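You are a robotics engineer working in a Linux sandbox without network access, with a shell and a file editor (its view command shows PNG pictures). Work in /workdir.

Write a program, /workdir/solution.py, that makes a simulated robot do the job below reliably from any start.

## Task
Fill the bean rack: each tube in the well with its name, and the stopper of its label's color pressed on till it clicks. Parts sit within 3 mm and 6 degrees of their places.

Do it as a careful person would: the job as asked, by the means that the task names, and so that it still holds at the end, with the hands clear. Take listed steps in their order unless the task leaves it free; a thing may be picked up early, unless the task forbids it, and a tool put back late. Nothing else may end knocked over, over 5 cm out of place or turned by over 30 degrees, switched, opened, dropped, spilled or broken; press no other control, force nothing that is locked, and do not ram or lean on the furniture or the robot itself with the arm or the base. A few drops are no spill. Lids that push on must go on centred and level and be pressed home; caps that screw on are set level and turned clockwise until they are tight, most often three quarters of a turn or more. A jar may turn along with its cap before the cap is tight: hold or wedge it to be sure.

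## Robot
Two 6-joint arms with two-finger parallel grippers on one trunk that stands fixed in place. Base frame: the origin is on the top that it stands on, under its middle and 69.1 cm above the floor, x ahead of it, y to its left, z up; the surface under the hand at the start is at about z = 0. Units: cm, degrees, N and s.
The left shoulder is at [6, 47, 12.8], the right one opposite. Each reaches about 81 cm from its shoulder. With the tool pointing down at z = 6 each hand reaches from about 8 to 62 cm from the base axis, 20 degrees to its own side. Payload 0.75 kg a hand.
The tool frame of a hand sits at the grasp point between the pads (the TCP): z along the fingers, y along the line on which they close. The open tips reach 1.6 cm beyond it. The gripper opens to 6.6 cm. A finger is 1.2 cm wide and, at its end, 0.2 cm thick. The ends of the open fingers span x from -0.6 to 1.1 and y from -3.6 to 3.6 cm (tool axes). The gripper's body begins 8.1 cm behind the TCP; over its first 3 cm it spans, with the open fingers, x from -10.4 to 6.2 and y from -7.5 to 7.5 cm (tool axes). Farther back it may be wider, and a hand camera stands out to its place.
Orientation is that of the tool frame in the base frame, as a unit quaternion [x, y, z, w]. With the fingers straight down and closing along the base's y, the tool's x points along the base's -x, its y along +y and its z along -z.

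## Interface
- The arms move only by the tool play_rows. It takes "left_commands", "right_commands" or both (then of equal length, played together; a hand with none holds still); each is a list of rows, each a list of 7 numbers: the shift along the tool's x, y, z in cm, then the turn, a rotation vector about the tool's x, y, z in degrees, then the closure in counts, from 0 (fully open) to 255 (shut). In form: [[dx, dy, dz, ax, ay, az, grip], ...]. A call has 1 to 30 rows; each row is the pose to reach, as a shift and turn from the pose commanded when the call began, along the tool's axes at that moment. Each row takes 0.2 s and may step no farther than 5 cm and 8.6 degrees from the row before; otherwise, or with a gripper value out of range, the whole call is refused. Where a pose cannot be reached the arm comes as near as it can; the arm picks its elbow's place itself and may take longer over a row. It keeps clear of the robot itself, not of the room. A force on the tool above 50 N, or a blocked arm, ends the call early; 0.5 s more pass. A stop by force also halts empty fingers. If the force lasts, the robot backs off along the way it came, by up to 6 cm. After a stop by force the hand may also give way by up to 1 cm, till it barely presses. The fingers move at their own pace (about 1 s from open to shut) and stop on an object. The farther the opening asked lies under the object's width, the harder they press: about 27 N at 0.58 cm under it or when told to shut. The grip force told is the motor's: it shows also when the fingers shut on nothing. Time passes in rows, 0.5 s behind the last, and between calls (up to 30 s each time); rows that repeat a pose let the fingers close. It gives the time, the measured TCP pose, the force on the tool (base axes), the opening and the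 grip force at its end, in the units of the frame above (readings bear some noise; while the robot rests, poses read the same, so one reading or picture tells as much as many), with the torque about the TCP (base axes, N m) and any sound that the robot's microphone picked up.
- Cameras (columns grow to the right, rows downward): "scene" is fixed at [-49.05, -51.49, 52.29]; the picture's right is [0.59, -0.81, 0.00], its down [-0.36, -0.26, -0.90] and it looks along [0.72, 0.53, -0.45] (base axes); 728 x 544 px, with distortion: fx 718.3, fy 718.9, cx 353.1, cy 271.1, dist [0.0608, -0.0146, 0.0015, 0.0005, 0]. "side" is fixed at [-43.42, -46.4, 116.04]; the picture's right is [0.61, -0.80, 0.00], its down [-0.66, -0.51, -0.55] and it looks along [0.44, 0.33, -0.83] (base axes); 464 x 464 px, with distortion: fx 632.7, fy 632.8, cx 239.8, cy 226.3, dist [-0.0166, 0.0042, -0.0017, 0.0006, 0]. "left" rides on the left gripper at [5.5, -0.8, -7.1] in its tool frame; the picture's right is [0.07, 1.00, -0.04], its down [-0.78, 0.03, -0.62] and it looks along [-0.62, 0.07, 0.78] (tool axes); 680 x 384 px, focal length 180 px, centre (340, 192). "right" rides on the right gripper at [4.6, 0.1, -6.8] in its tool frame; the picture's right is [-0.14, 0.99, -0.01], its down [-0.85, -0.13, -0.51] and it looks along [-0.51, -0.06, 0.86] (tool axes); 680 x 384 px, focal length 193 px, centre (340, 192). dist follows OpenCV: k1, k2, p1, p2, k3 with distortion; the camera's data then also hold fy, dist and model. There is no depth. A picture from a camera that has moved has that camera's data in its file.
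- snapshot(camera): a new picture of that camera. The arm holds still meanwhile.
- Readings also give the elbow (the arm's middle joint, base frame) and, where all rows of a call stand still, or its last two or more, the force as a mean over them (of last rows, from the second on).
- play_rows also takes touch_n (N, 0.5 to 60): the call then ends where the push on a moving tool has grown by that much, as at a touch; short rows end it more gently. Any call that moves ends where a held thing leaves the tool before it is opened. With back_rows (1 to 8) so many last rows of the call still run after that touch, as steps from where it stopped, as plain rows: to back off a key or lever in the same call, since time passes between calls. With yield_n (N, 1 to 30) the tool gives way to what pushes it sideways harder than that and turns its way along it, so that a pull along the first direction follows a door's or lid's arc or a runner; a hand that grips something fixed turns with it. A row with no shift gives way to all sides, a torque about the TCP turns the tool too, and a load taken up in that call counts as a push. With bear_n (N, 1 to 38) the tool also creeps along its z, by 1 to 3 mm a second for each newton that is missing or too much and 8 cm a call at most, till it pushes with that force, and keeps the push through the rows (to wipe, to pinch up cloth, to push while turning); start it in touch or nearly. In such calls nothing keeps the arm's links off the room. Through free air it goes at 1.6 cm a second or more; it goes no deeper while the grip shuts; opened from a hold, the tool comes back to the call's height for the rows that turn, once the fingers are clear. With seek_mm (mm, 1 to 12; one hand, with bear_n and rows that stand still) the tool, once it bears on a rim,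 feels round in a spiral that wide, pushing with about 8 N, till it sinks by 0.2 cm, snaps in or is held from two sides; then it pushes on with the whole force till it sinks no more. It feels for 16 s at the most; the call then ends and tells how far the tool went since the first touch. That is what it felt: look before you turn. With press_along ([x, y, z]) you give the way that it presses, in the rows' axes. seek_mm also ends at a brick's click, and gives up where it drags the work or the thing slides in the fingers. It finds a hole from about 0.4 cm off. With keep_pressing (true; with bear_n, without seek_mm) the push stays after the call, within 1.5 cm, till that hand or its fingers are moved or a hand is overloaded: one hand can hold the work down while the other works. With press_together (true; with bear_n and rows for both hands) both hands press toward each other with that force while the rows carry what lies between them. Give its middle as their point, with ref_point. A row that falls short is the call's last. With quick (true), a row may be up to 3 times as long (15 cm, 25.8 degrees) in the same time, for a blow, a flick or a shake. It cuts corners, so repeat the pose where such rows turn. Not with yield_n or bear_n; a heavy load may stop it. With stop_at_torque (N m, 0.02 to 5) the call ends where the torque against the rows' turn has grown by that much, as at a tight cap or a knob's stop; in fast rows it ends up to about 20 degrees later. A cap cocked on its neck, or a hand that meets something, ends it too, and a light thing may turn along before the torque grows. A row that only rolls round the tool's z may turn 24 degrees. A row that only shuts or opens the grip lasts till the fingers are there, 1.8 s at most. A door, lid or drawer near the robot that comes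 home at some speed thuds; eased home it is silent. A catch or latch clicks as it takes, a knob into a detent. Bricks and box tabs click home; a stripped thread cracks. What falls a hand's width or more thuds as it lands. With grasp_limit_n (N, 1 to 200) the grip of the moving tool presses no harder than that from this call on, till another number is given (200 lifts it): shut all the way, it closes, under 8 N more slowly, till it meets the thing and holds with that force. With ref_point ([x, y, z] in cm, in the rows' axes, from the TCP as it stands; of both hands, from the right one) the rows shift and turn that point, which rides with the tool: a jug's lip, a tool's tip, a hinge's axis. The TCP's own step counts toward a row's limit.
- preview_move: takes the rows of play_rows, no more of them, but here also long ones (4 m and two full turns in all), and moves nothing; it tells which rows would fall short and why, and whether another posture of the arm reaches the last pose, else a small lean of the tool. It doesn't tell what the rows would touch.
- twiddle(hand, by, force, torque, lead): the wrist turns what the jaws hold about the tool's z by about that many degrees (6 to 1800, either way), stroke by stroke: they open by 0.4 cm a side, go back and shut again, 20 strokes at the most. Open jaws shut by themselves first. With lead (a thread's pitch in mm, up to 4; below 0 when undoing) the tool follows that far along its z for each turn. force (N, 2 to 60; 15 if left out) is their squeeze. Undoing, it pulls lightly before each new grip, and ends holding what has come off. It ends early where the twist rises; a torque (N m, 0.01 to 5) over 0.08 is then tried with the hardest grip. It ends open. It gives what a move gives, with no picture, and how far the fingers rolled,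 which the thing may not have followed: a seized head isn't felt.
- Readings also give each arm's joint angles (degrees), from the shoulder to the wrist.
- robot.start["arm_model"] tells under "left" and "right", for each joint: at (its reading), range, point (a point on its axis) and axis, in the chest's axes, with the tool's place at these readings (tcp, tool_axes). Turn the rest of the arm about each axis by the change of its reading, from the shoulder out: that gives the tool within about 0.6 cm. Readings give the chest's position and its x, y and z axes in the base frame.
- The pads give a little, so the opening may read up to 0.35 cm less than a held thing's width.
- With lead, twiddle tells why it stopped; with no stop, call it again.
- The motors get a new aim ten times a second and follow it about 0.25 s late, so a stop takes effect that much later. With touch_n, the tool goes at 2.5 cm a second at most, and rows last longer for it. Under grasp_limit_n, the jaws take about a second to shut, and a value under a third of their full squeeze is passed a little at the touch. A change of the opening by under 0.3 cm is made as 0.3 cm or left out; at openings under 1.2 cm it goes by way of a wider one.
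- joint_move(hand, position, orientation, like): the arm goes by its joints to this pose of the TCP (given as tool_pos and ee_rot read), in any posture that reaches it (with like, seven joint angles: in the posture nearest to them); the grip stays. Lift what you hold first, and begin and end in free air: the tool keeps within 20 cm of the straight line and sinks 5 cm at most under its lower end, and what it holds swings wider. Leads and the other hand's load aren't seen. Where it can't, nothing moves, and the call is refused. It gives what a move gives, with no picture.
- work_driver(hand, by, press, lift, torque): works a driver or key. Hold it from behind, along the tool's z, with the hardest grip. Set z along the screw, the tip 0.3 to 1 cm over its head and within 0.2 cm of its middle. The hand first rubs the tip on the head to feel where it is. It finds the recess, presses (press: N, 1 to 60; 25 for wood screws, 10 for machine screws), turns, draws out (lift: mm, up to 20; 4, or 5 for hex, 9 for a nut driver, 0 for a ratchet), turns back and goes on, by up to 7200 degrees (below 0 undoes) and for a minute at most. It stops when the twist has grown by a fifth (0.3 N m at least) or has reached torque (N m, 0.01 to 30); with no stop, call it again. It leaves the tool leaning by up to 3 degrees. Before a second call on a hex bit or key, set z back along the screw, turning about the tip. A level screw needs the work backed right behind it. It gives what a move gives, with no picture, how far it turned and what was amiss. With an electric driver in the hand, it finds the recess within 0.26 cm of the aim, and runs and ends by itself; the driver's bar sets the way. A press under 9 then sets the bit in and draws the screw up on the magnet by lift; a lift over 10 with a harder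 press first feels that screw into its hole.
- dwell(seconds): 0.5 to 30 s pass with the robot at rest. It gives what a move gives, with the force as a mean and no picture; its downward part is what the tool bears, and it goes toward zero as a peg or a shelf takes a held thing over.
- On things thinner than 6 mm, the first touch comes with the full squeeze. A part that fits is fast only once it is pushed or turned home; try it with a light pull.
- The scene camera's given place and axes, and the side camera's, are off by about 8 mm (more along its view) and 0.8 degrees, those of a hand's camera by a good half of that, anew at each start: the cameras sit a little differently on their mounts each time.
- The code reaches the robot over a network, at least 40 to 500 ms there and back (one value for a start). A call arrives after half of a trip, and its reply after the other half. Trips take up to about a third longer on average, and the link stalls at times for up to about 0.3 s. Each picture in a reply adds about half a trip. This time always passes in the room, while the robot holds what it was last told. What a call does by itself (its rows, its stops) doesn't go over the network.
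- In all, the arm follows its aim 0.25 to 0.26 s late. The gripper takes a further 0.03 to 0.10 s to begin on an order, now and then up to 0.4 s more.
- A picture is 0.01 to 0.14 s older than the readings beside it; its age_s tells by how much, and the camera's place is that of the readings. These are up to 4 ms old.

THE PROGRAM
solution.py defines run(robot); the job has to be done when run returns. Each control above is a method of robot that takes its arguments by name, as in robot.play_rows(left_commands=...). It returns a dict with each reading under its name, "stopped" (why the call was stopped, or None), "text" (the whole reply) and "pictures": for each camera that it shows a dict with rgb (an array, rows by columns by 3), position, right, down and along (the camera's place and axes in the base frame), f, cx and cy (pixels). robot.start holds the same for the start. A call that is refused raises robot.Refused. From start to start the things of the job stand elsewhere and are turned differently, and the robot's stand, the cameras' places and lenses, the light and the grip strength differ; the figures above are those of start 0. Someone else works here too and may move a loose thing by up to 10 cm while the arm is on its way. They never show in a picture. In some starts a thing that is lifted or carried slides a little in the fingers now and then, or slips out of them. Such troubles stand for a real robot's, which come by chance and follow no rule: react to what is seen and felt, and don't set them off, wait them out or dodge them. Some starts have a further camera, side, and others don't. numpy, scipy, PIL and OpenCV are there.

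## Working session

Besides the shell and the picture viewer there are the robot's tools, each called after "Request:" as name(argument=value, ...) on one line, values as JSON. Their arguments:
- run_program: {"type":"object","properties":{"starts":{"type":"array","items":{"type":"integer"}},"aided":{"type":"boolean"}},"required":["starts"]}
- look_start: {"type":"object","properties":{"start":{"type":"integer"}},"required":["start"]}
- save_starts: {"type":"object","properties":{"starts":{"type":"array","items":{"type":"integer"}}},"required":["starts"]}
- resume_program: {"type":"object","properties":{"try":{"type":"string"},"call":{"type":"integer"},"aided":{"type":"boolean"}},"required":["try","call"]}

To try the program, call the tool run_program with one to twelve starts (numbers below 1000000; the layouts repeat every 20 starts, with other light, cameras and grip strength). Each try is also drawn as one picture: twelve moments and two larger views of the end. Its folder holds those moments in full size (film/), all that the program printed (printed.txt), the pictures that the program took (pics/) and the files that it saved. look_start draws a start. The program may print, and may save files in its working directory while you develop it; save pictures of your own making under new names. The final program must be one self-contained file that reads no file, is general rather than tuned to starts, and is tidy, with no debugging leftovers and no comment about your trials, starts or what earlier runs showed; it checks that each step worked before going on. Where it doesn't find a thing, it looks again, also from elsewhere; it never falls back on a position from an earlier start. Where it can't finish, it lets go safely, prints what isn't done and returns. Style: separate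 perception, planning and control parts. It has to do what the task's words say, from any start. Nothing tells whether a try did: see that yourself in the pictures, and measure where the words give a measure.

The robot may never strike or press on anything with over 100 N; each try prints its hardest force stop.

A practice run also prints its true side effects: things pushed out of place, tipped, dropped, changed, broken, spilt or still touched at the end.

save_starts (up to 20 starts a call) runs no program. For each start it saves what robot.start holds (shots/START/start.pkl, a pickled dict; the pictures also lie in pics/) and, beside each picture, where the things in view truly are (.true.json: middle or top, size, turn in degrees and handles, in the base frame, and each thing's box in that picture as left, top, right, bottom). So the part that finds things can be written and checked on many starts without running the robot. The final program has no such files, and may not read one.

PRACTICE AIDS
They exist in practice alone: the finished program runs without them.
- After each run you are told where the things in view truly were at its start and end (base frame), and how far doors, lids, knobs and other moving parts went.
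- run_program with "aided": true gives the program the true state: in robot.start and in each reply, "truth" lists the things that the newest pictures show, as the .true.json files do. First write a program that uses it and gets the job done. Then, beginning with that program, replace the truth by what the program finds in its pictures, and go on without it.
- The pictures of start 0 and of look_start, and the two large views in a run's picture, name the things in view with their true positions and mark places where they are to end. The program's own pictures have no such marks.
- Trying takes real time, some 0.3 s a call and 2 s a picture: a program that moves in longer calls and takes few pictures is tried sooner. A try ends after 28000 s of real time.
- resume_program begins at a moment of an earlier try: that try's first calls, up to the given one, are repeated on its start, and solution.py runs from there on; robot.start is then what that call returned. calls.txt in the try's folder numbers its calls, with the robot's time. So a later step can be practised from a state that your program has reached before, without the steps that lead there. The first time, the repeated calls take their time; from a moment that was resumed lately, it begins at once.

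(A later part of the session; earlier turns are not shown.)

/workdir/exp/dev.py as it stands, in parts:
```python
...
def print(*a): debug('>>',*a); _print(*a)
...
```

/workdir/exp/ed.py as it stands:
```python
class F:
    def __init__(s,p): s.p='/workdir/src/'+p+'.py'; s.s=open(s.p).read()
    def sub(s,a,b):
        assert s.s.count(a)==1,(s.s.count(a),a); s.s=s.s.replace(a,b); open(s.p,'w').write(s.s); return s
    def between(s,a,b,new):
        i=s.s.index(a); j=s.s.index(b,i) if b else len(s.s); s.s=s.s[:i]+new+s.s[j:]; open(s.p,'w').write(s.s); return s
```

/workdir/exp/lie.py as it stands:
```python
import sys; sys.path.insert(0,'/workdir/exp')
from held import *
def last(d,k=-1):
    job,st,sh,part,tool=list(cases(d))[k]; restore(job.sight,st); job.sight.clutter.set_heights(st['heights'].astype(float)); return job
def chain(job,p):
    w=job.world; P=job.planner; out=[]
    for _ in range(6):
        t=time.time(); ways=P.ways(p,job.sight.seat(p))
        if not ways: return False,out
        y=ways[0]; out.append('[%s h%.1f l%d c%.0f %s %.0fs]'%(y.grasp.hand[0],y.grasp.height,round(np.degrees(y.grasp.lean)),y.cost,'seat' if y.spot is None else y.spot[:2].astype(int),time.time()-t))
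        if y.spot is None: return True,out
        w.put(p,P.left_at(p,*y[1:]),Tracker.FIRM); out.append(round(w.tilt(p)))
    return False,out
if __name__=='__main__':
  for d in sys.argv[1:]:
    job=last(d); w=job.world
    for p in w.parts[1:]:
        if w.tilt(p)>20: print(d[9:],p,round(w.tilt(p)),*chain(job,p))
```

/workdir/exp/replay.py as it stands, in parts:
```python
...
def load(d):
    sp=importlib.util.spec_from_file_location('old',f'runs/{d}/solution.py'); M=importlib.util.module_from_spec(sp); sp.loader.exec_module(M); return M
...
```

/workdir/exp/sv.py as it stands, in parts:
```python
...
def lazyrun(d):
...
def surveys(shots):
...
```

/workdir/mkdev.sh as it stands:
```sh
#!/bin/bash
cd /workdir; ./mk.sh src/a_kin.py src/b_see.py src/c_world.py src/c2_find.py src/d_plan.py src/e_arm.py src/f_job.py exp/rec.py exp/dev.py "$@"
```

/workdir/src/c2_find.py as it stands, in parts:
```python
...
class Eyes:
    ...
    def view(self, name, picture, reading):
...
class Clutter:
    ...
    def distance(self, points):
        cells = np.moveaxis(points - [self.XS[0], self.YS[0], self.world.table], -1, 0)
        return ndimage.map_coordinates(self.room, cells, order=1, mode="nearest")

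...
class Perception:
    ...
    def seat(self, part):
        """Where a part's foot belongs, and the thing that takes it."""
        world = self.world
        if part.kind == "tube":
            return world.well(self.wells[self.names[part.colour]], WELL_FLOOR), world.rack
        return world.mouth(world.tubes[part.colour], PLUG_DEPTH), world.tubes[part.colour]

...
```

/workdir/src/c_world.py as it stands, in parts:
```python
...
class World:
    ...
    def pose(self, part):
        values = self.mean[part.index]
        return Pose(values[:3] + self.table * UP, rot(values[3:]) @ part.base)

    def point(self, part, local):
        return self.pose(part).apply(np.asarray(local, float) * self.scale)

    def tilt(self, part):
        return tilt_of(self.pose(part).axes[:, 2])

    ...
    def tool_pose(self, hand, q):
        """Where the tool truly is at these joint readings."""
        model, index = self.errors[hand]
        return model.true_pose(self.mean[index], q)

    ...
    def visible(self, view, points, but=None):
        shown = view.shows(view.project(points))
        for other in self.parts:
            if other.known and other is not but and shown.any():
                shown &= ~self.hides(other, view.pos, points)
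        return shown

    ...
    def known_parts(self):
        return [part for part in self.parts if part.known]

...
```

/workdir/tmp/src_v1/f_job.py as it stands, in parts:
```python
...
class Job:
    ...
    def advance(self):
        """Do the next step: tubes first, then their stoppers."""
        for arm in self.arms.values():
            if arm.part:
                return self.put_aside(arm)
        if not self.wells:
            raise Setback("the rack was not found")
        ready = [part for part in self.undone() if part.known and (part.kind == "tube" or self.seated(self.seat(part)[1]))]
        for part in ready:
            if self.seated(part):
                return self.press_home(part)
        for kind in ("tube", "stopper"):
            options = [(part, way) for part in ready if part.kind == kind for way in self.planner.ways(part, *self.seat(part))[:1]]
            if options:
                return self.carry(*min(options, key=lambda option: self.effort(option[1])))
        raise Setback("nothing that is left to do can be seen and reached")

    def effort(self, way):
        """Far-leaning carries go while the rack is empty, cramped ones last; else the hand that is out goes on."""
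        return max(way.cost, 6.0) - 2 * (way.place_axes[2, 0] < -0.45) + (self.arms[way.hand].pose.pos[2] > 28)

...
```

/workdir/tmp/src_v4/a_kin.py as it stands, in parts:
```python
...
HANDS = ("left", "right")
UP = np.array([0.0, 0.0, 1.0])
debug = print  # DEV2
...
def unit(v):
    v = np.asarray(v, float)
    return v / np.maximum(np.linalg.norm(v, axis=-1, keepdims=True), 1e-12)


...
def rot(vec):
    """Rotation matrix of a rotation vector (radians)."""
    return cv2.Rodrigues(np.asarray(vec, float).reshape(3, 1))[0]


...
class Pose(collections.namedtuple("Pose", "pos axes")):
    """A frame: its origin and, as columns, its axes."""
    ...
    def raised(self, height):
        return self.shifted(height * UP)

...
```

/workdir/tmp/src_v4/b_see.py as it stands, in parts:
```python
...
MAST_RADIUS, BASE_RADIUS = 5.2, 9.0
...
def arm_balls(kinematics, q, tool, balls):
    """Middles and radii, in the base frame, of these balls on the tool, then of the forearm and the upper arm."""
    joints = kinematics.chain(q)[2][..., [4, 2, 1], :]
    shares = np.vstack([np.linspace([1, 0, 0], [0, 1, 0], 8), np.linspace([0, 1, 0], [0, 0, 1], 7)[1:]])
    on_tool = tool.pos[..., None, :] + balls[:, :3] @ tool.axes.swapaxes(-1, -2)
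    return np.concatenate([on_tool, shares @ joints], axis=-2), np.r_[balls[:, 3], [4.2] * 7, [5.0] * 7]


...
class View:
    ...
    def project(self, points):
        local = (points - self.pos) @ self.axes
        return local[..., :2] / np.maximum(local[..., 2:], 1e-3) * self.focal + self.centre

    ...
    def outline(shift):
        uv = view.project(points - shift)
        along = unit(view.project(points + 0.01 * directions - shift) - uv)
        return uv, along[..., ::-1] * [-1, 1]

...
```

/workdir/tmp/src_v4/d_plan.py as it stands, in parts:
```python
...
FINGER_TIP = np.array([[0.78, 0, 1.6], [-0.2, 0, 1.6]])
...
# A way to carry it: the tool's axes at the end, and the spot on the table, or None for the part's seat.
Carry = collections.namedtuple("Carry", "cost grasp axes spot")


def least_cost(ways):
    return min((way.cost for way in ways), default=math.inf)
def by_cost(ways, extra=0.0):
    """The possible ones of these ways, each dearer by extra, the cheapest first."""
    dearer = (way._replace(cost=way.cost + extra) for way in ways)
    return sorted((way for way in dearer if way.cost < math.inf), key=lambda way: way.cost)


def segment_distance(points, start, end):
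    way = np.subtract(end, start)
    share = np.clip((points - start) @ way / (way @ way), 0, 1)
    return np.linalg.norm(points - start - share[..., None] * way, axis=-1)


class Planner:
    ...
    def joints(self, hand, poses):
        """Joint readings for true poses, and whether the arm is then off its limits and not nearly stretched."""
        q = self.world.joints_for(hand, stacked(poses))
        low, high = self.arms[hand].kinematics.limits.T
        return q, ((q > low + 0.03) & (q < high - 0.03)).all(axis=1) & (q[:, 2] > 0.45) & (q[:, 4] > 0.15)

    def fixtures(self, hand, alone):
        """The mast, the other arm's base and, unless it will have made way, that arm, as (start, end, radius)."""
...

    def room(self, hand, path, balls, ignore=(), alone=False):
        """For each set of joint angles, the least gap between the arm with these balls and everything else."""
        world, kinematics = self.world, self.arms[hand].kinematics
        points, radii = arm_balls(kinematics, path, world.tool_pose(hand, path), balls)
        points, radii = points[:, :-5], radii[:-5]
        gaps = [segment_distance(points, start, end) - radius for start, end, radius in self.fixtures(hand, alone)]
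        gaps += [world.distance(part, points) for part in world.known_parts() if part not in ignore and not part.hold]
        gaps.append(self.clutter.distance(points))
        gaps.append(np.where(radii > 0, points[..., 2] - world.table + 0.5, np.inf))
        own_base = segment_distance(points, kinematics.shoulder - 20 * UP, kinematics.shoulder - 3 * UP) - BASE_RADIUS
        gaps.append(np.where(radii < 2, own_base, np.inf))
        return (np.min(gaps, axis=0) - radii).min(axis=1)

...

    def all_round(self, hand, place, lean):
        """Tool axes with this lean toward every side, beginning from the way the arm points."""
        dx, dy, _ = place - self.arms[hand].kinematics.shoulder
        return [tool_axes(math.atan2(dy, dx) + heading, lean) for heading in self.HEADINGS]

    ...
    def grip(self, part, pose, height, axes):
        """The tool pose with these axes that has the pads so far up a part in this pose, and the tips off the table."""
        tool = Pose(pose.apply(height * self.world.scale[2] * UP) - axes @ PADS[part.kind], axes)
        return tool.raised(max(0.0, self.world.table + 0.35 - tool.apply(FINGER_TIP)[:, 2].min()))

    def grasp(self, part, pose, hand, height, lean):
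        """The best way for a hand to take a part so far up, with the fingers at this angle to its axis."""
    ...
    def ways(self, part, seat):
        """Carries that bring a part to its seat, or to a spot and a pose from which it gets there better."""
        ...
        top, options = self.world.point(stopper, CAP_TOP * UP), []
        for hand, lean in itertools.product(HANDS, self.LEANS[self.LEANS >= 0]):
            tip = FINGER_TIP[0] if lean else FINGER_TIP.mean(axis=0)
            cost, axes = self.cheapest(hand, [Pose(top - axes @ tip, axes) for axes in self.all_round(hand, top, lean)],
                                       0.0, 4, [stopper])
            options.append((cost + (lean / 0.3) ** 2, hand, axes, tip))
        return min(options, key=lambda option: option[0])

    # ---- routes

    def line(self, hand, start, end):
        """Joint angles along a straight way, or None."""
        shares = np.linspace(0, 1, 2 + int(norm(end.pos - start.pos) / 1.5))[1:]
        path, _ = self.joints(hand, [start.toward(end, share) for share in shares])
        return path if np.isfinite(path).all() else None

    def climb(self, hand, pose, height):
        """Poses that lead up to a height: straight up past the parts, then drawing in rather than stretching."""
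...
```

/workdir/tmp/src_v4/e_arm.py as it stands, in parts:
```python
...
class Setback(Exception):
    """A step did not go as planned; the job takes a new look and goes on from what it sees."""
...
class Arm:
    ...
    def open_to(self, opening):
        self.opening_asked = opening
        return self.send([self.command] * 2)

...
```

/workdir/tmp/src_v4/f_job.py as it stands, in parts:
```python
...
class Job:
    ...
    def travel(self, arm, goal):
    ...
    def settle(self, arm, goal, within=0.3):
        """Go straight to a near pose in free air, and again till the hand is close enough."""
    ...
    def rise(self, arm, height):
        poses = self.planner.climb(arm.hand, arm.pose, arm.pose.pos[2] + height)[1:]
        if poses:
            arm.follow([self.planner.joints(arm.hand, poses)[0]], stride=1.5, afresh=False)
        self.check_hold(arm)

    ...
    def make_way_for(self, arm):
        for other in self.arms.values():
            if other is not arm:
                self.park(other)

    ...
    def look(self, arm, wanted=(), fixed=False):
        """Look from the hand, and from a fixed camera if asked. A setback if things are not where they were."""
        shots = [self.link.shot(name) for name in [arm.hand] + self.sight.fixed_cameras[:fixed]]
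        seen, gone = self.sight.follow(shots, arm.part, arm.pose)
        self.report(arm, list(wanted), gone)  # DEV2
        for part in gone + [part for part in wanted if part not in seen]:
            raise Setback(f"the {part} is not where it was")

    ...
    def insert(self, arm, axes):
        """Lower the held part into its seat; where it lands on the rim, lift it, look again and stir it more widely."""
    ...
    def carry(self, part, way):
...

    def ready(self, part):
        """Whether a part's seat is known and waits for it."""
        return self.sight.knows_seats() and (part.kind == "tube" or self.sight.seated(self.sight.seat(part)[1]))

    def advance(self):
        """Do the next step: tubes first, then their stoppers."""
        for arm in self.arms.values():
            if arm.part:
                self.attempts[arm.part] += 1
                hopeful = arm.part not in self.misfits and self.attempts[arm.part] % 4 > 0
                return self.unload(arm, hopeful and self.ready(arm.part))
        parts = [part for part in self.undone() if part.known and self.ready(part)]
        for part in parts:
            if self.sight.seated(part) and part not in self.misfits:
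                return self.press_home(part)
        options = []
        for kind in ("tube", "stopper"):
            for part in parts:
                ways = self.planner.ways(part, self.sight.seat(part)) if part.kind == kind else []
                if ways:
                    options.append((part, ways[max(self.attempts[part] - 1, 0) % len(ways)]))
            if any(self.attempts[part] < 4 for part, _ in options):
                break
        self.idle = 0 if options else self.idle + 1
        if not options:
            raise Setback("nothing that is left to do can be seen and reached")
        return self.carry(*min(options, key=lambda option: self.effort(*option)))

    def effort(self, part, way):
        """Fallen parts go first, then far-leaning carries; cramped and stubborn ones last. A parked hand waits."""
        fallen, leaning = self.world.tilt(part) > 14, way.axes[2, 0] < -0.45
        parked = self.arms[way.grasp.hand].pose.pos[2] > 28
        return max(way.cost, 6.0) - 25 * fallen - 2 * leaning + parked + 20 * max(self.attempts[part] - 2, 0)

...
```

```bash
cd /workdir && sed -n 1,62p runs/017_start107/debug.txt | cut -c1-190; echo ------; grep -n "" runs/018_start49/debug.txt | sed -n '/blue tube/,$p' | head -70 | cut -c1-190
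```

```text
   cards ['PERU', 'DECAF', 'KENYA', 'JAVA'] 0.56 [0.79 0.8  0.82 0.84]
   find red tube [0.07 0.02 0.02 0.01 0.   0.   0.   0.   0.   0.39 0.18 0.39 0.18 0.38 0.18 0.39 0.18] (array([ 47.9, -21.3,   1.3]), array([ 0.47, -0.88,  0.  ]))
   find green tube [0.62] (array([33.8, 24.2, -0.6]), array([-0., -0.,  1.]))
   calibrated left 1392 1607 [-0.75  1.05  1.03]
   calibrated right 1516 1762 [-0.75  1.05  1.03]
   find red tube [0.7] (array([ 47.7, -21.1,   1.1]), array([ 0.48, -0.88,  0.  ]))
   find green tube [0.83] (array([33.8, 24.3, -0.8]), array([-0., -0.,  1.]))
   tipped? yellow stopper 0.76 0 (0.76, 0)
   labels ['JAVA', 'DECAF', 'KENYA', 'PERU'] 0.28
   odd red tube err [0.22, 0.13, 0.01] tilt 90 ([49.5, -25.6, 1.0], 90)
   odd green tube err [-0.51, 0.11, -0.03] tilt 0 ([34.1, 23.7, 3.7], 0)
red tube right cost 17.9 grasp 2.5 105 lean 15 [16.   -6.   -0.77] t 199.4
   look 30 
   look 32 tube 25/28 [0.42 0.48 0.09] tilt 90|90 
   look 35 tube 22/28 [0.42 0.47 0.09] tilt 90|90 
   grip -0.22 [-0.05  0.08 -0.19]
   look 38 tube 22/28 [ 0.47  0.56 -0.  ] tilt 91|90 
   look 41 tube 20/28 [0.08 0.54 0.  ] tilt 90|91 
   lower -0.3 -0.11 [-0.2 -3.5 10.7]
   left? red tube [0.] [1.] False
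   look 47 tube 0/0 [1.23 0.13 0.07] tilt 90|90 gone red tube
>> Setback: the red tube is not where it was.
   find red tube [0.11 0.02 0.01 0.02 0.01 0.   0.   0.   0.   0.42 0.34] (array([ 13.7, -10.6,   1.2]), array([0.23, 0.97, 0.  ]))
   find green tube [0.84] (array([33.6, 24.2, -0.7]), array([-0., -0.,  1.]))
   tipped? yellow stopper 0.75 0 (0.75, 0)
   labels ['JAVA', 'DECAF', 'KENYA', 'PERU'] 0.37
   odd red tube err [-0.02, -0.12, 0.12] tilt 90 ([14.7, -6.4, 1.0], 90)
   odd green tube err [-0.56, 0.08, -0.03] tilt 0 ([34.1, 23.7, 3.7], 0)
red tube right cost 6.8 grasp 6.7 62 lean 62 [16.   -6.   -0.69] t 307.2
   look 78 
   look 80 tube 26/28 [0.1  0.34 0.24] tilt 90|90 
   look 83 tube 25/28 [0.1  0.32 0.23] tilt 90|90 
   grip -0.11 [-0.01  0.01 -0.07]
   look 86 tube 22/24 [0.11 0.27 0.24] tilt 90|90 
   ! None stopped in row 11 (right hand): the held thing left the tool; the commanded pose is now the measured one
>> Setback: the red tube slipped out of the fingers.
   find red tube [0.14 0.02 0.02 0.01 0.   0.03 0.   0.   0.46 0.38 0.46 0.38 0.46 0.38] (array([17.1, -9.2,  1.2]), array([-0.4 ,  0.92,  0.  ]))
   find green tube [0.83] (array([33.7, 24.2, -0.7]), array([-0., -0.,  1.]))
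   tipped? yellow stopper 0.75 0 (0.75, 0)
   labels ['JAVA', 'DECAF', 'KENYA', 'PERU'] 0.37
   odd red tube err [-0.16, -0.09, 0.1] tilt 90 ([15.3, -5.3, 1.0], 90)
   odd green tube err [-0.55, 0.1, 0.0] tilt 0 ([34.1, 23.7, 3.7], 0)
red tube right cost 16.4 grasp 6.7 62 lean 62 [ 22.  -10.   -0.7] t 397.0
   look 120 
   look 122 tube 26/28 [-0.08  0.28  0.2 ] tilt 90|90 
   look 125 tube 24/28 [-0.05  0.27  0.2 ] tilt 90|90 
   grip -0.14 [-0.03 -0.09 -0.22]
   look 128 tube 22/24 [-0.06  0.3   0.11] tilt 90|91 
   look 132 tube 22/24 [0.04 0.35 0.2 ] tilt 1|2 
   lower -0.3 0.1 [-0.3  2.5  7.4]
   left? blue tube [0.8] [0.09] False
   look 138 tube 22/33 [0.11 0.41 0.12] tilt 0|0 
   find green tube [0.83] (array([33.7, 24.2, -0.7]), array([-0., -0.,  1.]))
   tipped? yellow stopper 0.75 0 (0.76, 0)
   labels ['JAVA', 'DECAF', 'KENYA', 'PERU'] 0.39
   odd green tube err [-0.52, 0.11, 0.0] tilt 0 ([34.1, 23.7, 3.7], 0)
yellow tube left cost 0.8 grasp 6.7 10 lean 10 None t 503.3
   look 169 
   look 171 tube 45/56 [-0.13  0.55  0.16] tilt 0|0 
   look 174 tube 52/56 [-0.14  0.56  0.16] tilt 0|0 
   grip -0.1 [-0.08 -0.18 -0.02]
   look 177 tube 40/44 [-0.22  0.58  0.18] tilt 1|1 
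------
23:blue tube left cost 0.8 grasp 6.7 20 lean 20 None t 145.2
24:   look 73 
25:   look 75 tube 50/56 [ 0.02  0.25 -0.04] tilt 0|0 
26:   look 78 tube 48/56 [ 0.01  0.25 -0.05] tilt 0|0 
27:   grip -0.14 [-0.1   0.12 -0.22]
28:   left? red tube [0.02] [0.] False
29:   look 81 tube 41/46 [ 0.1   0.28 -0.  ] tilt 1|1 
30:   ! None stopped in row 7 (left hand): the held thing left the tool; the commanded pose is now the measured one
31:>> Setback: the blue tube slipped out of the fingers.
32:   find blue tube [0.12 0.   0.   0.   0.   0.   0.   0.   0.   0.63 0.35 0.63 0.35 0.63 0.35 0.63 0.35] (array([23. , 27.4,  0.9]), array([0.7 , 0.71, 0.  ]))
33:   labels ['JAVA', 'DECAF', 'KENYA', 'PERU'] 0.36
34:   odd blue tube err [0.04, 0.06, -0.05] tilt 90 ([25.9, 30.2, 1.0], 90)
35:blue tube left cost 11.4 grasp 6.7 -40 lean -40 [18.   -2.   -0.84] t 232.4
36:   look 117 
37:   look 119 tube 29/56 [-0.01  0.11 -0.06] tilt 90|90 
38:   left? blue tube [0.] [0.1] False
39:   look 122 tube 0/0 [-0.01  0.11 -0.06] tilt 90|90 
40:>> Setback: the blue tube is not where it was.
41:   find blue tube [0.85] (array([23. , 27.4,  0.9]), array([0.71, 0.71, 0.  ]))
42:   labels ['JAVA', 'DECAF', 'KENYA', 'PERU'] 0.39
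43:   odd blue tube err [0.04, 0.05, -0.06] tilt 90 ([25.9, 30.2, 1.0], 90)
44:blue tube left cost 12.8 grasp 4.6 -40 lean -40 [18.   -2.   -0.82] t 320.5
45:   look 155 
46:   look 157 tube 21/38 [ 0.08  0.25 -0.08] tilt 90|90 
47:   look 160 tube 11/23 [-0.09  0.07 -0.13] tilt 90|90 
48:   grip -0.14 [0.17 0.24 0.  ]
49:   look 163 tube 0/0 [-0.11  0.11 -0.06] tilt 90|90 
50:   look 168 tube 18/18 [ 0.19  0.27 -0.06] tilt 0|0 
51:   lower -0.3 -0.17 [ 0.9 -1.4  3.3]
52:   look 174 tube 28/28 [ 0.15  0.29 -0.07] tilt 0|0 
53:   labels ['JAVA', 'DECAF', 'KENYA', 'PERU'] 0.42
54:red tube left cost 0.3 grasp 6.7 0 lean 0 None t 428.1
55:   look 207 
56:   look 209 tube 50/56 [-0.    0.32 -0.06] tilt 0|0 
57:   look 212 tube 54/56 [-0.    0.32 -0.05] tilt 0|0 
58:   grip -0.12 [-0.02  0.06 -0.24]
59:   look 215 tube 37/40 [ 0.03  0.39 -0.13] tilt 0|1 
60:   look 218 rack 38/46 [ 0.18  0.31 -0.05] tube 34/41 [0.08 0.36 0.04] tilt 1|0 
61:   look 221 rack 33/36 [ 0.17  0.31 -0.05] tube 32/41 [ 0.16  0.31 -0.06] tilt 0|0 
62:   stir 0.12 [0.01 0.01 0.4 ]
63:   lower 1.87 1.85 [ 1.5 -2.8  1.7]
64:   lower 1.08 1.14 [ 1.2 -1.1  3.2]
65:   lower 0.36 0.41 [ 0.4 -1.6  3.7]
66:   lower -0.3 0.14 [ 3.7 -6.3 10.1]
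67:   look 233 tube 42/56 [ 0.12  0.35 -0.04] tilt 0|0 rack 92/99 [ 0.17  0.32 -0.05] 
68:green tube left cost 0.5 grasp 6.7 0 lean 0 None t 483.8
69:   look 235 
70:   look 237 tube 41/56 [ 0.08  0.3  -0.03] tilt 0|0 
71:   look 240 tube 49/56 [ 0.06  0.31 -0.03] tilt 0|0 
72:   grip -0.12 [-0.06  0.1  -0.24]
73:   look 243 tube 36/40 [ 0.03  0.28 -0.02] tilt 1|1 
74:   look 246 rack 42/50 [ 0.16  0.3  -0.05] tube 31/40 [0.07 0.31 0.02] tilt 0|0 
75:   look 249 rack 34/36 [ 0.16  0.31 -0.05] tube 29/40 [ 0.09  0.32 -0.  ] tilt 0|0 
76:   stir 0.12 [-0.03  0.02  0.32]
77:   lower 1.74 2.22 [ 1.6 -2.2  2.3]
78:   lower 1.31 1.41 [ 2.2 -0.7  3.2]
79:   lower 0.5 0.65 [ 1.  -0.7  4.4]
80:   lower -0.26 0.12 [ 5.2 -6.6  8.6]
81:   look 259 tube 33/56 [ 0.09  0.29 -0.05] tilt 0|0 rack 69/73 [ 0.16  0.29 -0.05] 
82:blue tube right cost 0.9 grasp 6.7 20 lean 20 None t 533.5
83:   look 262 
84:   look 264 tube 47/56 [ 0.13  0.26 -0.05] tilt 0|0 
85:   look 267 tube 42/56 [ 0.13  0.26 -0.05] tilt 0|0 
86:   grip -0.09 [-0.17  0.   -0.06]
87:   look 270 tube 32/46 [ 0.11  0.3  -0.04] tilt 1|2 
88:   look 273 rack 50/60 [ 0.17  0.29 -0.04] tube 38/47 [0.11 0.29 0.03] tilt 0|1 
89:   look 276 rack 37/47 [ 0.17  0.29 -0.04] tube 36/47 [ 0.15  0.27 -0.07] tilt 1|2 
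90:   stir 0.12 [-0.04  0.05  0.44]
91:   lower 1.83 1.76 [1.6 2.6 3.5]
92:   lower 0.95 0.93 [-0.7  0.3  4. ]
```

```bash
cd /workdir && export OPENBLAS_NUM_THREADS=1; python - <<'E'
import sys; sys.path.insert(0,'exp')
from ed import F
f=F('f_job')
f.sub('''        self.settle(arm, grip())
        self.look(arm, [part])
''','''        self.settle(arm, grip())
        label_hidden = part.kind == "tube" and grasp.lean < -0.5
        self.look(arm, [] if label_hidden else [part])
''')
E
./mkdev.sh; tail -qn1 runs/013_*/printed.txt; (timeout 570 python exp/replay.py 013_start20 013_start28 > tmp/v0.txt 2>&1 & timeout 570 python exp/replay.py 013_start38 > tmp/v1.txt 2>&1; wait); tail -qn1 tmp/v0.txt tmp/v1.txt; cat src/e_arm.py
```

```text
2337 solution.py
Not done: yellow tube, yellow stopper
Not done: red tube, red stopper
The bean rack is filled.
The bean rack is filled.
Not done: yellow tube, yellow stopper
The bean rack is filled.
The bean rack is filled.
The bean rack is filled.
Not done: green stopper
Not done: green tube, green stopper
013_start28 59 554 555
013_start38 47 478 479
from d_plan import *  # DEV

# =============================================================================
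# Control: one arm
# =============================================================================

class Setback(Exception):
    """A step did not go as planned; the job takes a new look and goes on from what it sees."""


class Link:
    """The robot's calls, with the newest readings and the stoppers that have been heard to click."""

    def __init__(self, robot):
        self.robot, self.reading = robot, robot.start
        self.worked_on, self.clicked = None, set()

    def listen(self, reply):
        if any(sound in str(reply.get("heard", "")) for sound in ("snap", "click")):
            self.clicked.add(self.worked_on)
        if reply.get("heard") or reply.get("stopped"): debug("   !", reply.get("heard"), reply.get("stopped"))  # DEV2
        return reply

    def play(self, hand, rows):
        try:
            self.reading = self.listen(self.robot.play_rows(**{hand + "_commands": np.round(rows, 4).tolist()}))
        except self.robot.Refused as refusal:
            raise Setback(f"a move was refused: {refusal}") from refusal
        return self.reading

    def shot(self, camera):
        return camera, self.listen(self.robot.snapshot(camera=camera))["pictures"][camera], self.reading


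class Arm:
    """Moves a hand along joint paths, leading each soft joint by its sag and its friction."""

    FRICTION = np.radians([0.2, 0.05, 0.31, 0.07, 0.05, 0.2])
    FRICTION_BY_LEVER = np.radians([0, 0.0125, 0, 0, 0, 0])
    SAG_BY_LEVER = np.radians([0, 0.028, 0.019, 0.038, 0.075, 0])
    STIFFNESS = np.array([5000.0, 21000.0, 21500.0, 7000.0, 12000.0, 2000.0])
    NIMBLENESS = np.array([0.15, 0, 0, 1, 1, 0])

    def __init__(self, link, hand, kinematics, world):
        self.link, self.hand, self.kinematics, self.world = link, hand, kinematics, world
        self.drag = np.zeros(6)
        self.opening_asked = FULL_OPENING
        self.aim = self.joints
        self.command = self.aim + self.lead(self.aim)
        self.part = None

    def reading(self, name):
        return np.asarray(self.link.reading[f"{self.hand}_{name}"], float)

    @property
    def opening(self):
        return float(self.reading("opening"))

    @property
    def force(self):
        return self.reading("mean force" if f"{self.hand}_mean force" in self.link.reading else "ft_force")

    @property
    def joints(self):
        q = read_joints(self.link.reading, self.hand)
        fine = self.kinematics.inverse(*read_pose(self.link.reading, self.hand))
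        return fine if abs(fine - q).max() < 0.02 else q

    @property
    def pose(self):
        return self.world.tool_pose(self.hand, self.joints)

    def lead(self, q):
        levers = self.kinematics.levers(q)
        return (self.FRICTION + self.FRICTION_BY_LEVER * abs(levers)) * self.drag - self.SAG_BY_LEVER * levers

    def aim_at(self, q):
        """The command that takes the joints on from their last aim to this one."""
        self.drag, self.aim = np.clip(self.drag + (q - self.aim) / 0.002, -1, 1), q
        return q + self.lead(q)

    def take_bearings(self):
        """Count the next rows from where the arm has got to."""
        self.aim = self.joints
        self.command = self.aim + self.lead(self.aim)

    def send(self, commands):
        """Play joint commands as rows. Returns why they were stopped, or None."""
        closure = np.clip(255 * (1 - self.opening_asked / FULL_OPENING), 0, 255)
        for first in range(0, len(commands), 30):
            chunk, origin = commands[first:first + 30], self.kinematics.forward(self.command).inverse()
            steps = [origin @ self.kinematics.forward(q) for q in chunk]
            reply = self.link.play(self.hand, [[*pos, *np.degrees(rotvec(axes)), closure] for pos, axes in steps])
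            self.command = chunk[-1]
            if reply["stopped"]:
                self.take_bearings()
                return reply["stopped"]
        return None

    def paced(self, leg, stride):
        """Joint angles, one set a row, that ease from the present aim along a leg."""
        path = np.array([self.aim] + list(leg))
        poses = [self.kinematics.forward(q) for q in path]
        steps = [max(norm(b.pos - a.pos) / stride, norm(rotvec(a.axes.T @ b.axes)) / 0.12, abs(turn).max() / 0.15, 1e-6)
                 for a, b, turn in zip(poses, poses[1:], np.diff(path, axis=0))]
        along = np.r_[0, np.cumsum(steps)]
        count = math.ceil(along[-1] + min(along[-1], 2))
        speeds = np.minimum(np.minimum(np.arange(count), np.arange(count)[::-1]) + 1, 3)
        return np.array([np.interp(np.cumsum(speeds) / speeds.sum() * along[-1], along, joint) for joint in path.T]).T

    def follow(self, legs, stride=3.5, afresh=True):
        """Go along legs of joint angles; afresh also makes up for what the last move fell short by."""
        if afresh:
            self.take_bearings()
        commands = []
        for leg in legs:
            rows = self.paced(leg, stride)
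            if commands and len(commands) + len(rows) >= 30:
                stopped, commands = self.send(commands), []
                if stopped:
                    return stopped
            commands += [self.aim_at(q) for q in rows]
        return self.send(commands + commands[-1:])

    def open_to(self, opening):
        self.opening_asked = opening
        return self.send([self.command] * 2)

    def sidesteps(self, point):
        """Turns of the joints with the least friction that shift a point of the tool by 1 cm along x and along y."""
        jacobian = self.kinematics.jacobian(self.joints)
        shifts = jacobian[:3].T + np.cross(jacobian[3:].T, self.pose.axes @ point)
        return np.linalg.pinv(shifts[:, :2] * self.NIMBLENESS[:, None]) * self.NIMBLENESS

    def centre(self, point, target):
        """Bring a point of the tool right over a target."""
        for _ in range(3):
            miss = (target - self.pose.apply(point))[:2]
            if norm(miss) < 0.07 or self.follow([[self.aim + miss @ self.sidesteps(point)]], afresh=False):
                break

    def sink(self, depth, point, stir=0.0):
        """Aim lower by so much, slowly, while a point of the tool circles with the radius stir to find a hole."""
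        down = np.linalg.solve(self.kinematics.jacobian(self.joints), [0, 0, -depth, 0, 0, 0])
        shares = np.linspace(0, 1, 29 if stir else 5)[1:, None]
        radii = stir * np.minimum(8 * np.minimum(shares, 1 - shares), 1)
        circles = radii * np.c_[np.cos(22 * shares), np.sin(22 * shares)]
        commands = [self.aim_at(q) for q in self.aim + shares * down + circles @ self.sidesteps(point)]
        return self.send(commands + commands[-1:])

    def give(self, force):
        """How far the aim lies under the tool when that bears down with this force."""
        return force * (self.kinematics.jacobian(self.joints)[2] ** 2 / self.STIFFNESS).sum()

    def bear_down(self, forces, done):
        """Press straight down, ever harder till done() holds, by winding up the joints' springs; then ease off."""
        place, base, jacobian = self.pose.pos, self.command, self.kinematics.jacobian(self.joints)
        for force in forces:
            strayed = self.pose.pos - place
            if done() or norm(self.force) > 42 or norm(strayed) > 0.8:
                break
            base = base - np.linalg.solve(jacobian, np.r_[0.7 * strayed[:2], 0, 0, 0, 0])
            target = base - jacobian[2] * force / self.STIFFNESS
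            if self.send([(self.command + target) / 2] + [target] * 3):
                return
            debug("   press", force, (self.pose.pos - place).round(2), self.force)  # DEV2
        self.aim = self.joints
        self.send(list(np.linspace(self.command, self.aim + self.lead(self.aim), 6)[1:]))
```

```bash
cd /workdir && export OPENBLAS_NUM_THREADS=1; cat > exp/maps.py <<'E'
import sys; sys.path.insert(0,'/workdir/exp')
from lie import *
ims=[]
for d in sys.argv[1:]:
    job=last(d); w=job.world; s=job.sight; log,shots=lazyrun('runs/'+d); sv=surveys(shots)[-1]
    for p in w.parts[1:]:
        if w.tilt(p)<20: continue
        ok,out=chain(job,p); c=w.point(p,p.height/2*UP); print(d,p,round(w.tilt(p)),c.round(1),ok,*out)
        if ok: continue
        H=s.clutter.heights; hm=cv2.applyColorMap((np.clip(H,0,26)*9.5).astype(np.uint8),cv2.COLORMAP_JET)[::-1,::-1,::-1]; hm=cv2.resize(hm,None,fx=8,fy=8,interpolation=cv2.INTER_NEAREST)
        px=lambda P:(int((64.5-P[1])*8),int((85.5-P[0])*8))
        for q in w.parts[1:]:
            for z in np.linspace(1.2,q.height-1.2,5): cv2.circle(hm,px(w.point(q,z*UP)),14,(255,255,255),1)
        cv2.polylines(hm,[np.array([px(w.point(w.rack,[a*12.5,b*4.5,0])) for a,b in ((1,1),(1,-1),(-1,-1),(-1,1))])],True,(255,200,0),1); cv2.circle(hm,px([0,0]),int(8*MAST_RADIUS),(200,200,200),2)
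        x,y=px(c); hm=np.pad(hm,((140,140),(140,140),(0,0)))[y:y+280,x:x+280]
        views=[s.eyes.view(*x) for x in sv if x[0] in HANDS]; v=max(views,key=lambda v:unit(v.pos-c)[2]*w.visible(v,c[None],but=p)[0]); x,y=(v.project(c)*2).astype(int)
        im=np.pad(cv2.resize(v.sharp,None,fx=2,fy=2),((140,140),(140,140),(0,0)))[y:y+280,x:x+280]; ims.append(np.vstack([hm,im]))
cv2.imwrite('tmp/g.png',np.hstack(ims)[...,::-1])
E
timeout 500 python exp/maps.py 012_start22 012_start23 012_start30 012_start31 012_start34 013_start20 013_start22 013_start28 013_start38
```

```text
012_start22 red tube 0 [14.  -4.   3.5] True [r h4.6 l105 c20 [14 -4] 0s] 90 [r h6.7 l62 c10 [14 -4] 0s] 0 [l h6.7 l0 c0 seat 0s]
012_start23 yellow tube 0 [14.   4.   4.1] True [r h6.7 l105 c18 [12 10] 1s] 90 [l h6.7 l62 c11 [14  4] 0s] 0 [r h6.7 l0 c1 seat 0s]
012_start30 yellow tube 0 [16. -2.  4.] True [l h6.7 l-62 c11 [16 -2] 0s] 0 [r h6.7 l0 c0 seat 0s]
012_start31 yellow tube 0 [16.   0.   4.2] True [l h6.7 l128 c18 [20 -6] 1s] 90 [r h6.7 l62 c8 [16  0] 0s] 0 [l h6.7 l0 c0 seat 0s]
012_start34 red tube 0 [16.   0.   3.6] True [l h2.5 l105 c21 [14  8] 1s] 90 [l h6.7 l52 c9 [16  0] 1s] 0 [l h6.7 l0 c0 seat 0s]
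012_start34 green stopper 180 [ 41.9 -14.9   0.4] False
013_start20 yellow tube 90 [32.7 16.9  1.6] False
013_start22 red tube 90 [ 33.6 -14.9   1.3] False
013_start28 yellow tube 90 [ 5.9 -3.7  0.8] False
013_start38 green tube 89 [ 67.9 -15.    1.7] False
```

View /workdir/tmp/g.png

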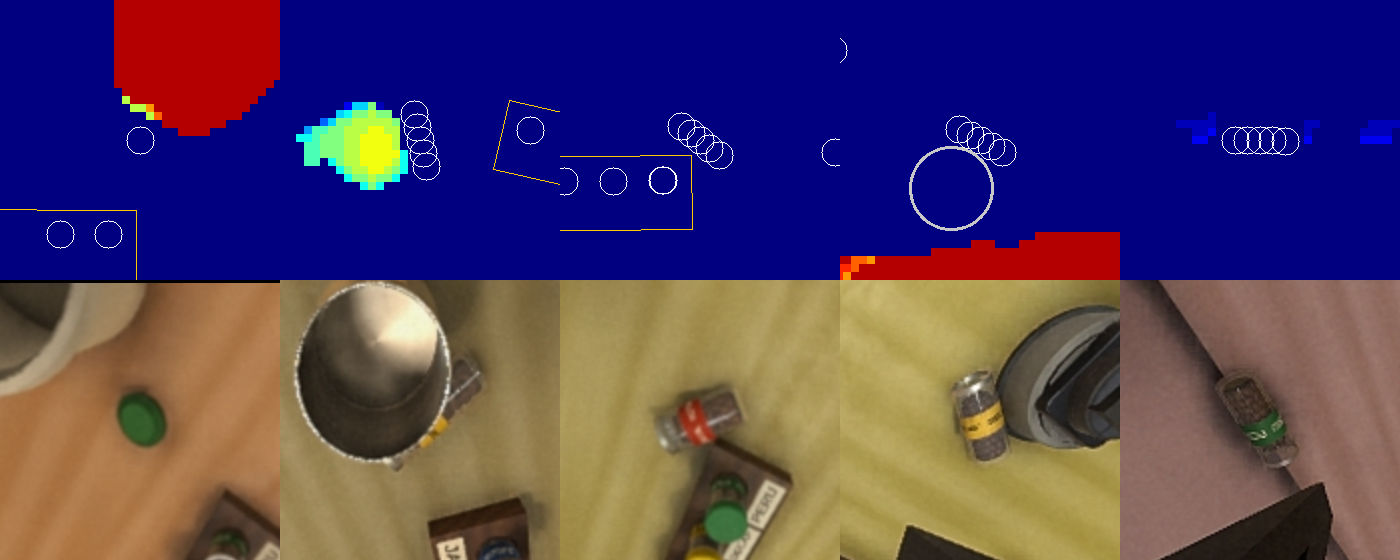

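```bash
cd /workdir && export OPENBLAS_NUM_THREADS=1; grep -n "def hand_balls" -B2 -A30 src/*.py | cut -d- -f3- | cut -c1-150; grep -n "def distance" -A16 src/c_world.py; grep -n "class Part" -A22 src/c_world.py; grep -n "MAST_RADIUS.*=" src/*.py
```

```text
@functools.lru_cache(maxsize=64)
src/b_see.py:36:def hand_balls(opening):
    """Balls (x, y, z, radius) in tool axes that outline the fingers, the gripper's body and the wrist."""
    balls = [(5.3, y, -7.0, 1.0) for y in (-0.8, 0.8)] + [(0, 0, z, 5.0) for z in (-15, -20)]
    for back, side in itertools.product((0, 1.2, 2.4, 3.6, 4.9, 6.3, 7.8), (-1, 1)):
        xs = np.linspace(-0.2 - 0.36 * back, 0.8 + 0.28 * back, 3)
        ys = opening / 2 + np.array([0.1 * back, min(0.25 + 0.39 * back, 2.7)])
        balls += [(x, side * y, 1.6 - back, 0.0) for x in xs for y in ys]
    balls += [(x, y, -9.6, 1.5) for x in np.linspace(-8.9, 4.7, 8) for y in np.linspace(-6, 6, 7)]
    return np.array(balls)


def arm_balls(kinematics, q, tool, balls):
    """Middles and radii, in the base frame, of these balls on the tool, then of the forearm and the upper arm."""
    joints = kinematics.chain(q)[2][..., [4, 2, 1], :]
    shares = np.vstack([np.linspace([1, 0, 0], [0, 1, 0], 8), np.linspace([0, 1, 0], [0, 0, 1], 7)[1:]])
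    on_tool = tool.pos[..., None, :] + balls[:, :3] @ tool.axes.swapaxes(-1, -2)
    return np.concatenate([on_tool, shares @ joints], axis=-2), np.r_[balls[:, 3], [4.2] * 7, [5.0] * 7]


# =============================================================================
# Perception: single pictures
# =============================================================================

def sample(image, uv):
    """Image values at sub-pixel places of any array shape."""
    flat = np.nan_to_num(uv.reshape(-1, 2)).astype(np.float32)
    padded = np.zeros((-(-max(len(flat), 1) // 1024) * 1024, 2), np.float32)
    padded[:len(flat)] = flat
    out = cv2.remap(image, padded.reshape(-1, 1024, 2), None, cv2.INTER_LINEAR, borderMode=cv2.BORDER_REPLICATE)
    return out.reshape((len(padded),) + image.shape[2:])[:len(flat)].reshape(uv.shape[:-1] + image.shape[2:])

158:    def distance(self, part, points):
159-        """How far points lie outside a part."""
160-        local = self.pose(part).inverse().apply(points) / self.scale - part.height / 2 * UP
161-        if part.kind == "rack":
162-            beyond = abs(local) - [*RACK_HALF, part.height / 2]
163-        else:
164-            beyond = np.stack([np.hypot(local[..., 0], local[..., 1]) - part.radius,
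165-                               abs(local[..., 2]) - part.height / 2], -1)
166-        return np.linalg.norm(np.maximum(beyond, 0), axis=-1) + np.minimum(beyond.max(axis=-1), 0)
167-
168-    def hides(self, part, eye, points):
169-        """Which of these points the part hides from the eye."""
170-        frame = self.pose(part).inverse()
171-        radius = None if part.kind == "rack" else part.radius + 0.1
172-        half = np.full(2, radius) if radius else RACK_HALF
173-        return pierces(frame.apply(eye) / self.scale, frame.apply(points) / self.scale,
174-                       np.r_[-half, 0], np.r_[half, part.height - 0.15], radius)
45:class Part:
46-    """A tube, a stopper or the rack. Its frame sits in the middle of its foot."""
47-
48-    def __init__(self, kind, colour, index):
49-        self.kind, self.colour, self.index = kind, colour, index
50-        self.base = np.eye(3)
51-        self.known = False
52-        self.hold = None
53-        self.radius, self.height = {"tube": (TUBE_RADIUS, TUBE_HEIGHT), "stopper": (CAP_RADIUS, CAP_TOP),
54-                                    "rack": (norm(RACK_HALF), RACK_HEIGHT)}[kind]
55-        self.middle = RESTS[kind][0] if colour else self.height / 2
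56-        self.vivid = 0.8 if kind == "tube" else 1.5
57-
58-    def __str__(self):
59-        return f"{self.colour} {self.kind}" if self.colour else self.kind
60-
61-
62-Marks = collections.namedtuple("Marks", "view part sort points uv normals sigma expected")
63-
64-
65-class World:
66-    """A Gaussian over table height, part sizes, part poses and camera errors, refined by edges in pictures."""
67-
src/b_see.py:24:MAST_RADIUS, BASE_RADIUS = 5.2, 9.0
```

```bash
cd /workdir && export OPENBLAS_NUM_THREADS=1; python - <<'E'
import sys; sys.path.insert(0,'exp')
from ed import F
f=F('d_plan')
f.sub('''Carry = collections.namedtuple("Carry", "cost grasp axes spot")
''','''Carry = collections.namedtuple("Carry", "cost grasp axes spot")
# A way to slide it over the table with shut fingers, from one tool pose to another.
Shove = collections.namedtuple("Shove", "cost part hand start end")
''')
f.between('''    def room(self''','''    def all_round''','''    def gaps(self, hand, points, ignore, alone):
        """How far points lie from the fixtures, the clutter and the known parts."""
        world = self.world
        gaps = [segment_distance(points, start, end) - radius for start, end, radius in self.fixtures(hand, alone)]
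        gaps += [world.distance(part, points) for part in world.known_parts() if part not in ignore and not part.hold]
        return np.min(gaps + [self.clutter.distance(points)], axis=0)

    def room(self, hand, path, balls, ignore=(), alone=False):
        """For each set of joint angles, the least gap between the arm with these balls and everything else."""
        world, kinematics = self.world, self.arms[hand].kinematics
        points, radii = arm_balls(kinematics, path, world.tool_pose(hand, path), balls)
        points, radii = points[:, :-5], radii[:-5]
        own_base = segment_distance(points, kinematics.shoulder - 20 * UP, kinematics.shoulder - 3 * UP) - BASE_RADIUS
        gaps = [self.gaps(hand, points, ignore, alone), np.where(radii < 2, own_base, np.inf),
                np.where(radii > 0, points[..., 2] - world.table + 0.5, np.inf)]
        return (np.min(gaps, axis=0) - radii).min(axis=1)

    def costs(self, hand, poses, opening, rise, ignore):
        """How awkward and cramped each of these poses is for a hand that comes down to it by rise."""
        q, reached = self.joints(hand, poses + [pose.raised(rise) for pose in poses])
        usable, costs = np.flatnonzero(reached.reshape(2, -1).all(axis=0)), np.full(len(poses), math.inf)
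        if len(usable):
            room = self.room(hand, q[np.r_[usable, usable + len(poses)]], self.outline(opening), ignore, alone=True)
            room, angles = room.reshape(2, -1).min(axis=0), np.degrees(q[usable]).T
            costs[usable] = (np.interp(room, [0.2, 0.6, 1.2, 2.0, 4.0], [20, 6, 1.5, 0.5, 0], left=math.inf)
                             + np.interp(angles[2], [26, 40, 60], [4, 1, 0]) + np.interp(angles[4], [10, 30], [3, 0])
                             + 0.3 * (angles[5] / 90) ** 2 + (angles[3] / 60) ** 2)
        return costs

    def cheapest(self, hand, poses, opening, rise, ignore):
        """The cost and the axes of the best of these poses."""
        if not poses:
            return math.inf, None
        costs = self.costs(hand, poses, opening, rise, ignore)
        return costs.min(), poses[costs.argmin()].axes

''')
f.sub('''    # ---- routes
''','''    def strokes(self, part, hand, start, end):
        """For each lean, the best shove that takes the fingertips from beside a part to a point beyond it."""
        for lean in self.LEANS:
            options = self.all_round(hand, start, lean)
            stages = [[Pose(point - axes @ FINGER_TIP.mean(axis=0), axes) for axes in options]
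                      for point in np.linspace(start, end, 4)]
            costs = np.max([self.costs(hand, poses, 0.0, 5, [part] if stage else [])
                            for stage, poses in enumerate(stages)], axis=0)
            yield Shove(costs.min() + abs(lean), part, hand, stages[0][costs.argmin()], stages[-1][costs.argmin()])

    def shoves(self, part):
        """Shoves that slide a cramped part out into the open, past what is near; a lying tube goes lengthwise."""
        world, axis, shoves = self.world, self.world.pose(part).axes[:, 2], []
        half, turns = (part.height / 2, 2) if part.kind == "tube" and axis[2] < 0.5 else (part.radius, 12)
        *place, level = world.point(part, part.height / 2 * UP)
        middle = np.r_[place, world.table + 0.8]
        for hand, turn, length in itertools.product(HANDS, range(turns), (6, 10, 15)):
            way = rot((math.atan2(axis[1], axis[0]) + 2 * math.pi * turn / turns) * UP)[:, 0]
            gaps = self.gaps(hand, middle + np.outer(np.arange(length + half - 1), way), [part], True) - part.radius
            if level < world.table + 2.6 and gaps.min() > min(gaps[0], 0) - 0.7 and gaps[0] < 2.5 < gaps[-1]:
                strokes = self.strokes(part, hand, middle - (half + 2.8) * way, middle + (length - half - 1) * way)
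                shoves += by_cost(strokes, 0.3 * length - min(gaps[length], 4))
        return shoves

    # ---- routes
''')
f=F('f_job')
f.sub('''    def ready(self, part):''','''    def shove(self, way):
        """Slide a part that no grip fits out into the open."""
        arm, part = self.arms[way.hand], way.part
        debug("shove", part, arm.hand, round(way.cost, 1), way.start.pos, way.end.pos, way.start.axes[:, 2])  # DEV2
        self.surveyed = False
        self.make_way_for(arm)
        self.travel(arm, self.planner.climb(arm.hand, way.start, self.world.table + 27)[-1])
        arm.open_to(0.0)
        self.travel(arm, way.start.raised(4.0))
        self.look(arm)
        self.settle(arm, way.start)
        self.settle(arm, way.end, within=1.0)
        part.known = False

    def ready(self, part):''')
f.sub('''        if not options:
            raise Setback("nothing that is left to do can be seen and reached")
        return self.carry(*min(options, key=lambda option: self.effort(*option)))
''','''        if options:
            return self.carry(*min(options, key=lambda option: self.effort(*option)))
        shoves = by_cost(shove for part in parts for shove in self.planner.shoves(part))
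        if not shoves:
            raise Setback("nothing that is left to do can be seen and reached")
        return self.shove(shoves[(self.idle - 1) % len(shoves)])
''')
E
./mkdev.sh; cat > exp/shv.py <<'E'
import sys; sys.path.insert(0,'/workdir/exp')
from lie import *
for d in sys.argv[1:]:
    job=last(d); w=job.world
    for p in w.parts[1:]:
        if w.tilt(p)<20 or job.planner.ways(p,job.sight.seat(p)): continue
        t=time.time(); sh=by_cost(job.planner.shoves(p)); print(d,p,len(sh),'%.1fs'%(time.time()-t))
        for y in sh[:2]: print('   ',round(y.cost,1),y.hand,y.start.pos,y.end.pos,y.start.axes[:,2])
E
timeout 400 python exp/shv.py 012_start34 013_start20 013_start22 013_start28 013_start38
```

```text
2387 solution.py
012_start34 green stopper 0 2.4s
013_start20 yellow tube 0 1.2s
013_start22 red tube 36 1.3s
    -0.2 right [38.11 -9.28  1.87] [ 33.26 -15.39   1.87] [-0.1   0.14 -0.98]
    -0.2 right [38.32 -9.47  1.85] [ 33.47 -15.58   1.85] [-0.26  0.22 -0.94]
013_start28 yellow tube 13 1.4s
    1.9 right [  3.01 -10.32   1.57] [8.56 0.1  1.57] [-0.45  0.21 -0.87]
    1.9 right [10.08  2.57  1.45] [ 4.54 -7.85  1.45] [-0.64  0.04 -0.77]
013_start38 green tube 0 0.0s
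```

```bash
cd /workdir && export OPENBLAS_NUM_THREADS=1; python - <<'E'
import sys; sys.path.insert(0,'exp')
from ed import F
f=F('d_plan')
f.sub('''        for lean in self.LEANS:
            options = self.all_round(hand, start, lean)''','''        for lean in self.SHOVE_LEANS:
            options = self.all_round(hand, start, lean)''')
f.sub('''    TURNS =''','''    SHOVE_LEANS = np.radians([0, 20, 38, 52, -20, -34])
    TURNS =''')
E
./mkdev.sh; timeout 400 python exp/shv.py 012_start34 013_start20 013_start22 013_start28; cat > exp/shv2.py <<'E'
import sys; sys.path.insert(0,'/workdir/exp')
from lie import *
for d in sys.argv[1:]:
    job=last(d); w=job.world; P=job.planner
    def strokes(part,hand,start,end):
        best=[]
        for lean in P.SHOVE_LEANS:
            options=P.all_round(hand,start,lean); R=[]
            for k,pt in enumerate(np.linspace(start,end,4)):
                poses=[Pose(pt-a@FINGER_TIP.mean(axis=0),a) for a in options]; q,ok=P.joints(hand,poses+[p.raised(5) for p in poses])
                R.append(np.where(ok,P.room(hand,np.nan_to_num(q),P.outline(0.),[part] if k else [],True),-9).reshape(2,-1).min(axis=0))
            R=np.array(R); k=R.min(axis=0).argmax(); best.append((R[:,k].min(),round(np.degrees(lean)),R[:,k]))
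        print(hand,start,end,*max(best,key=lambda b:b[0])[1:]); return []
    P.strokes=strokes
    for p in w.parts[1:]:
        if w.tilt(p)<20 or job.planner.ways(p,job.sight.seat(p)): continue
        print(d,p); P.shoves(p)
E
timeout 400 python exp/shv2.py 012_start34 013_start20 | awk 'NR==1|| NR%3==2 || /013/'
```

```text
2388 solution.py
012_start34 green stopper 0 2.3s
013_start20 yellow tube 0 1.3s
013_start22 red tube 35 1.3s
    -0.5 right [38.86 -9.64  1.65] [ 34.   -15.75   1.65] [-0.31  0.15 -0.94]
    -0.3 right [ 29.78 -21.11   1.65] [ 34.63 -15.     1.65] [-0.26  0.23 -0.94]
013_start28 yellow tube 24 1.3s
    1.3 right [10.41  2.55  1.2 ] [ 4.87 -7.87  1.2 ] [-0.56  0.04 -0.83]
    1.5 right [10.39  2.84  1.2 ] [ 6.73 -4.04  1.2 ] [-0.55 -0.11 -0.83]
012_start34 green stopper
left [ 42.56 -19.54   0.01] [ 41.43 -11.82   0.01] 0 [-9. -9. -9. -9.]
left [ 44.81 -18.57   0.01] [ 39.98 -12.45   0.01] 0 [-9. -9. -9. -9.]
left [ 45.59 -11.93   0.01] [ 32.41 -22.35   0.01] 52 [ 0.93 -0.46 -2.56 -3.14]
left [ 38.17 -17.8    0.01] [51.35 -7.38  0.01] 52 [-0.46 -1.35  1.24  1.65]
right [ 42.56 -19.54   0.01] [ 41.43 -11.82   0.01] 52 [-1.95 -0.42 -1.32 -1.53]
right [ 44.81 -18.57   0.01] [ 39.98 -12.45   0.01] 20 [-2. -2. -2. -2.]
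right [ 45.59 -11.93   0.01] [ 32.41 -22.35   0.01] 20 [-2.   -2.   -1.72  0.32]
right [ 38.17 -17.8    0.01] [51.35 -7.38  0.01] 20 [-1.13 -2.   -2.   -2.  ]
013_start20 yellow tube
left [25.69 15.3   0.7 ] [42.05 19.1   0.7 ] 38 [ 1.49 -1.21 -1.42 -0.34]
left [39.72 18.56  0.7 ] [23.35 14.76  0.7 ] 52 [-1.09 -0.68  0.75  1.65]
right [25.69 15.3   0.7 ] [42.05 19.1   0.7 ] 52 [ 1.65 -0.68 -1.16 -2.4 ]
right [39.72 18.56  0.7 ] [23.35 14.76  0.7 ] 52 [-1.36 -0.68  1.2   1.65]
```

```bash
cd /workdir && for d in 013_start22 013_start28; do grep -n -B2 -A8 "DROP . *.*tube" runs/$d/debug.txt | cut -c1-140 | grep -E "look|DROP"; done; python - <<'E'
import pickle
for d in ('013_start22','013_start28'):
    log=pickle.load(open(f'runs/{d}/log.pkl','rb'))
    print(d,[i for i,(n,k,r) in enumerate(log) if k and k.get('camera')=='scene' and log[i-2][2].get('left_tool_pos',[0,0,0])[2]>28 and log[i-2][2]['right_tool_pos'][2]>28])
    print([k for k in [r for n,k,r in log if n=='snapshot'][0]])
E
```

```text
26:DROP red tube [ 33.74 -30.46  24.46]
63-   look 155 tube 38/43 [-0.22  0.26 -0.06] tilt 1|1 
64:DROP yellow tube [31.4  -1.82 14.99]
71-   look 193 
72-   look 195 stopper 26/26 [-0.32  0.29 -0.06] tilt 0|0 
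013_start22 [30, 60, 91, 126, 258, 369, 420, 479, 509, 539, 569, 599, 629]
['stopped', 'text', 'taken', 'truth', 'pictures']
013_start28 [30, 60, 190, 282, 403, 433, 463, 493, 523, 553]
['stopped', 'text', 'taken', 'truth', 'pictures']
```

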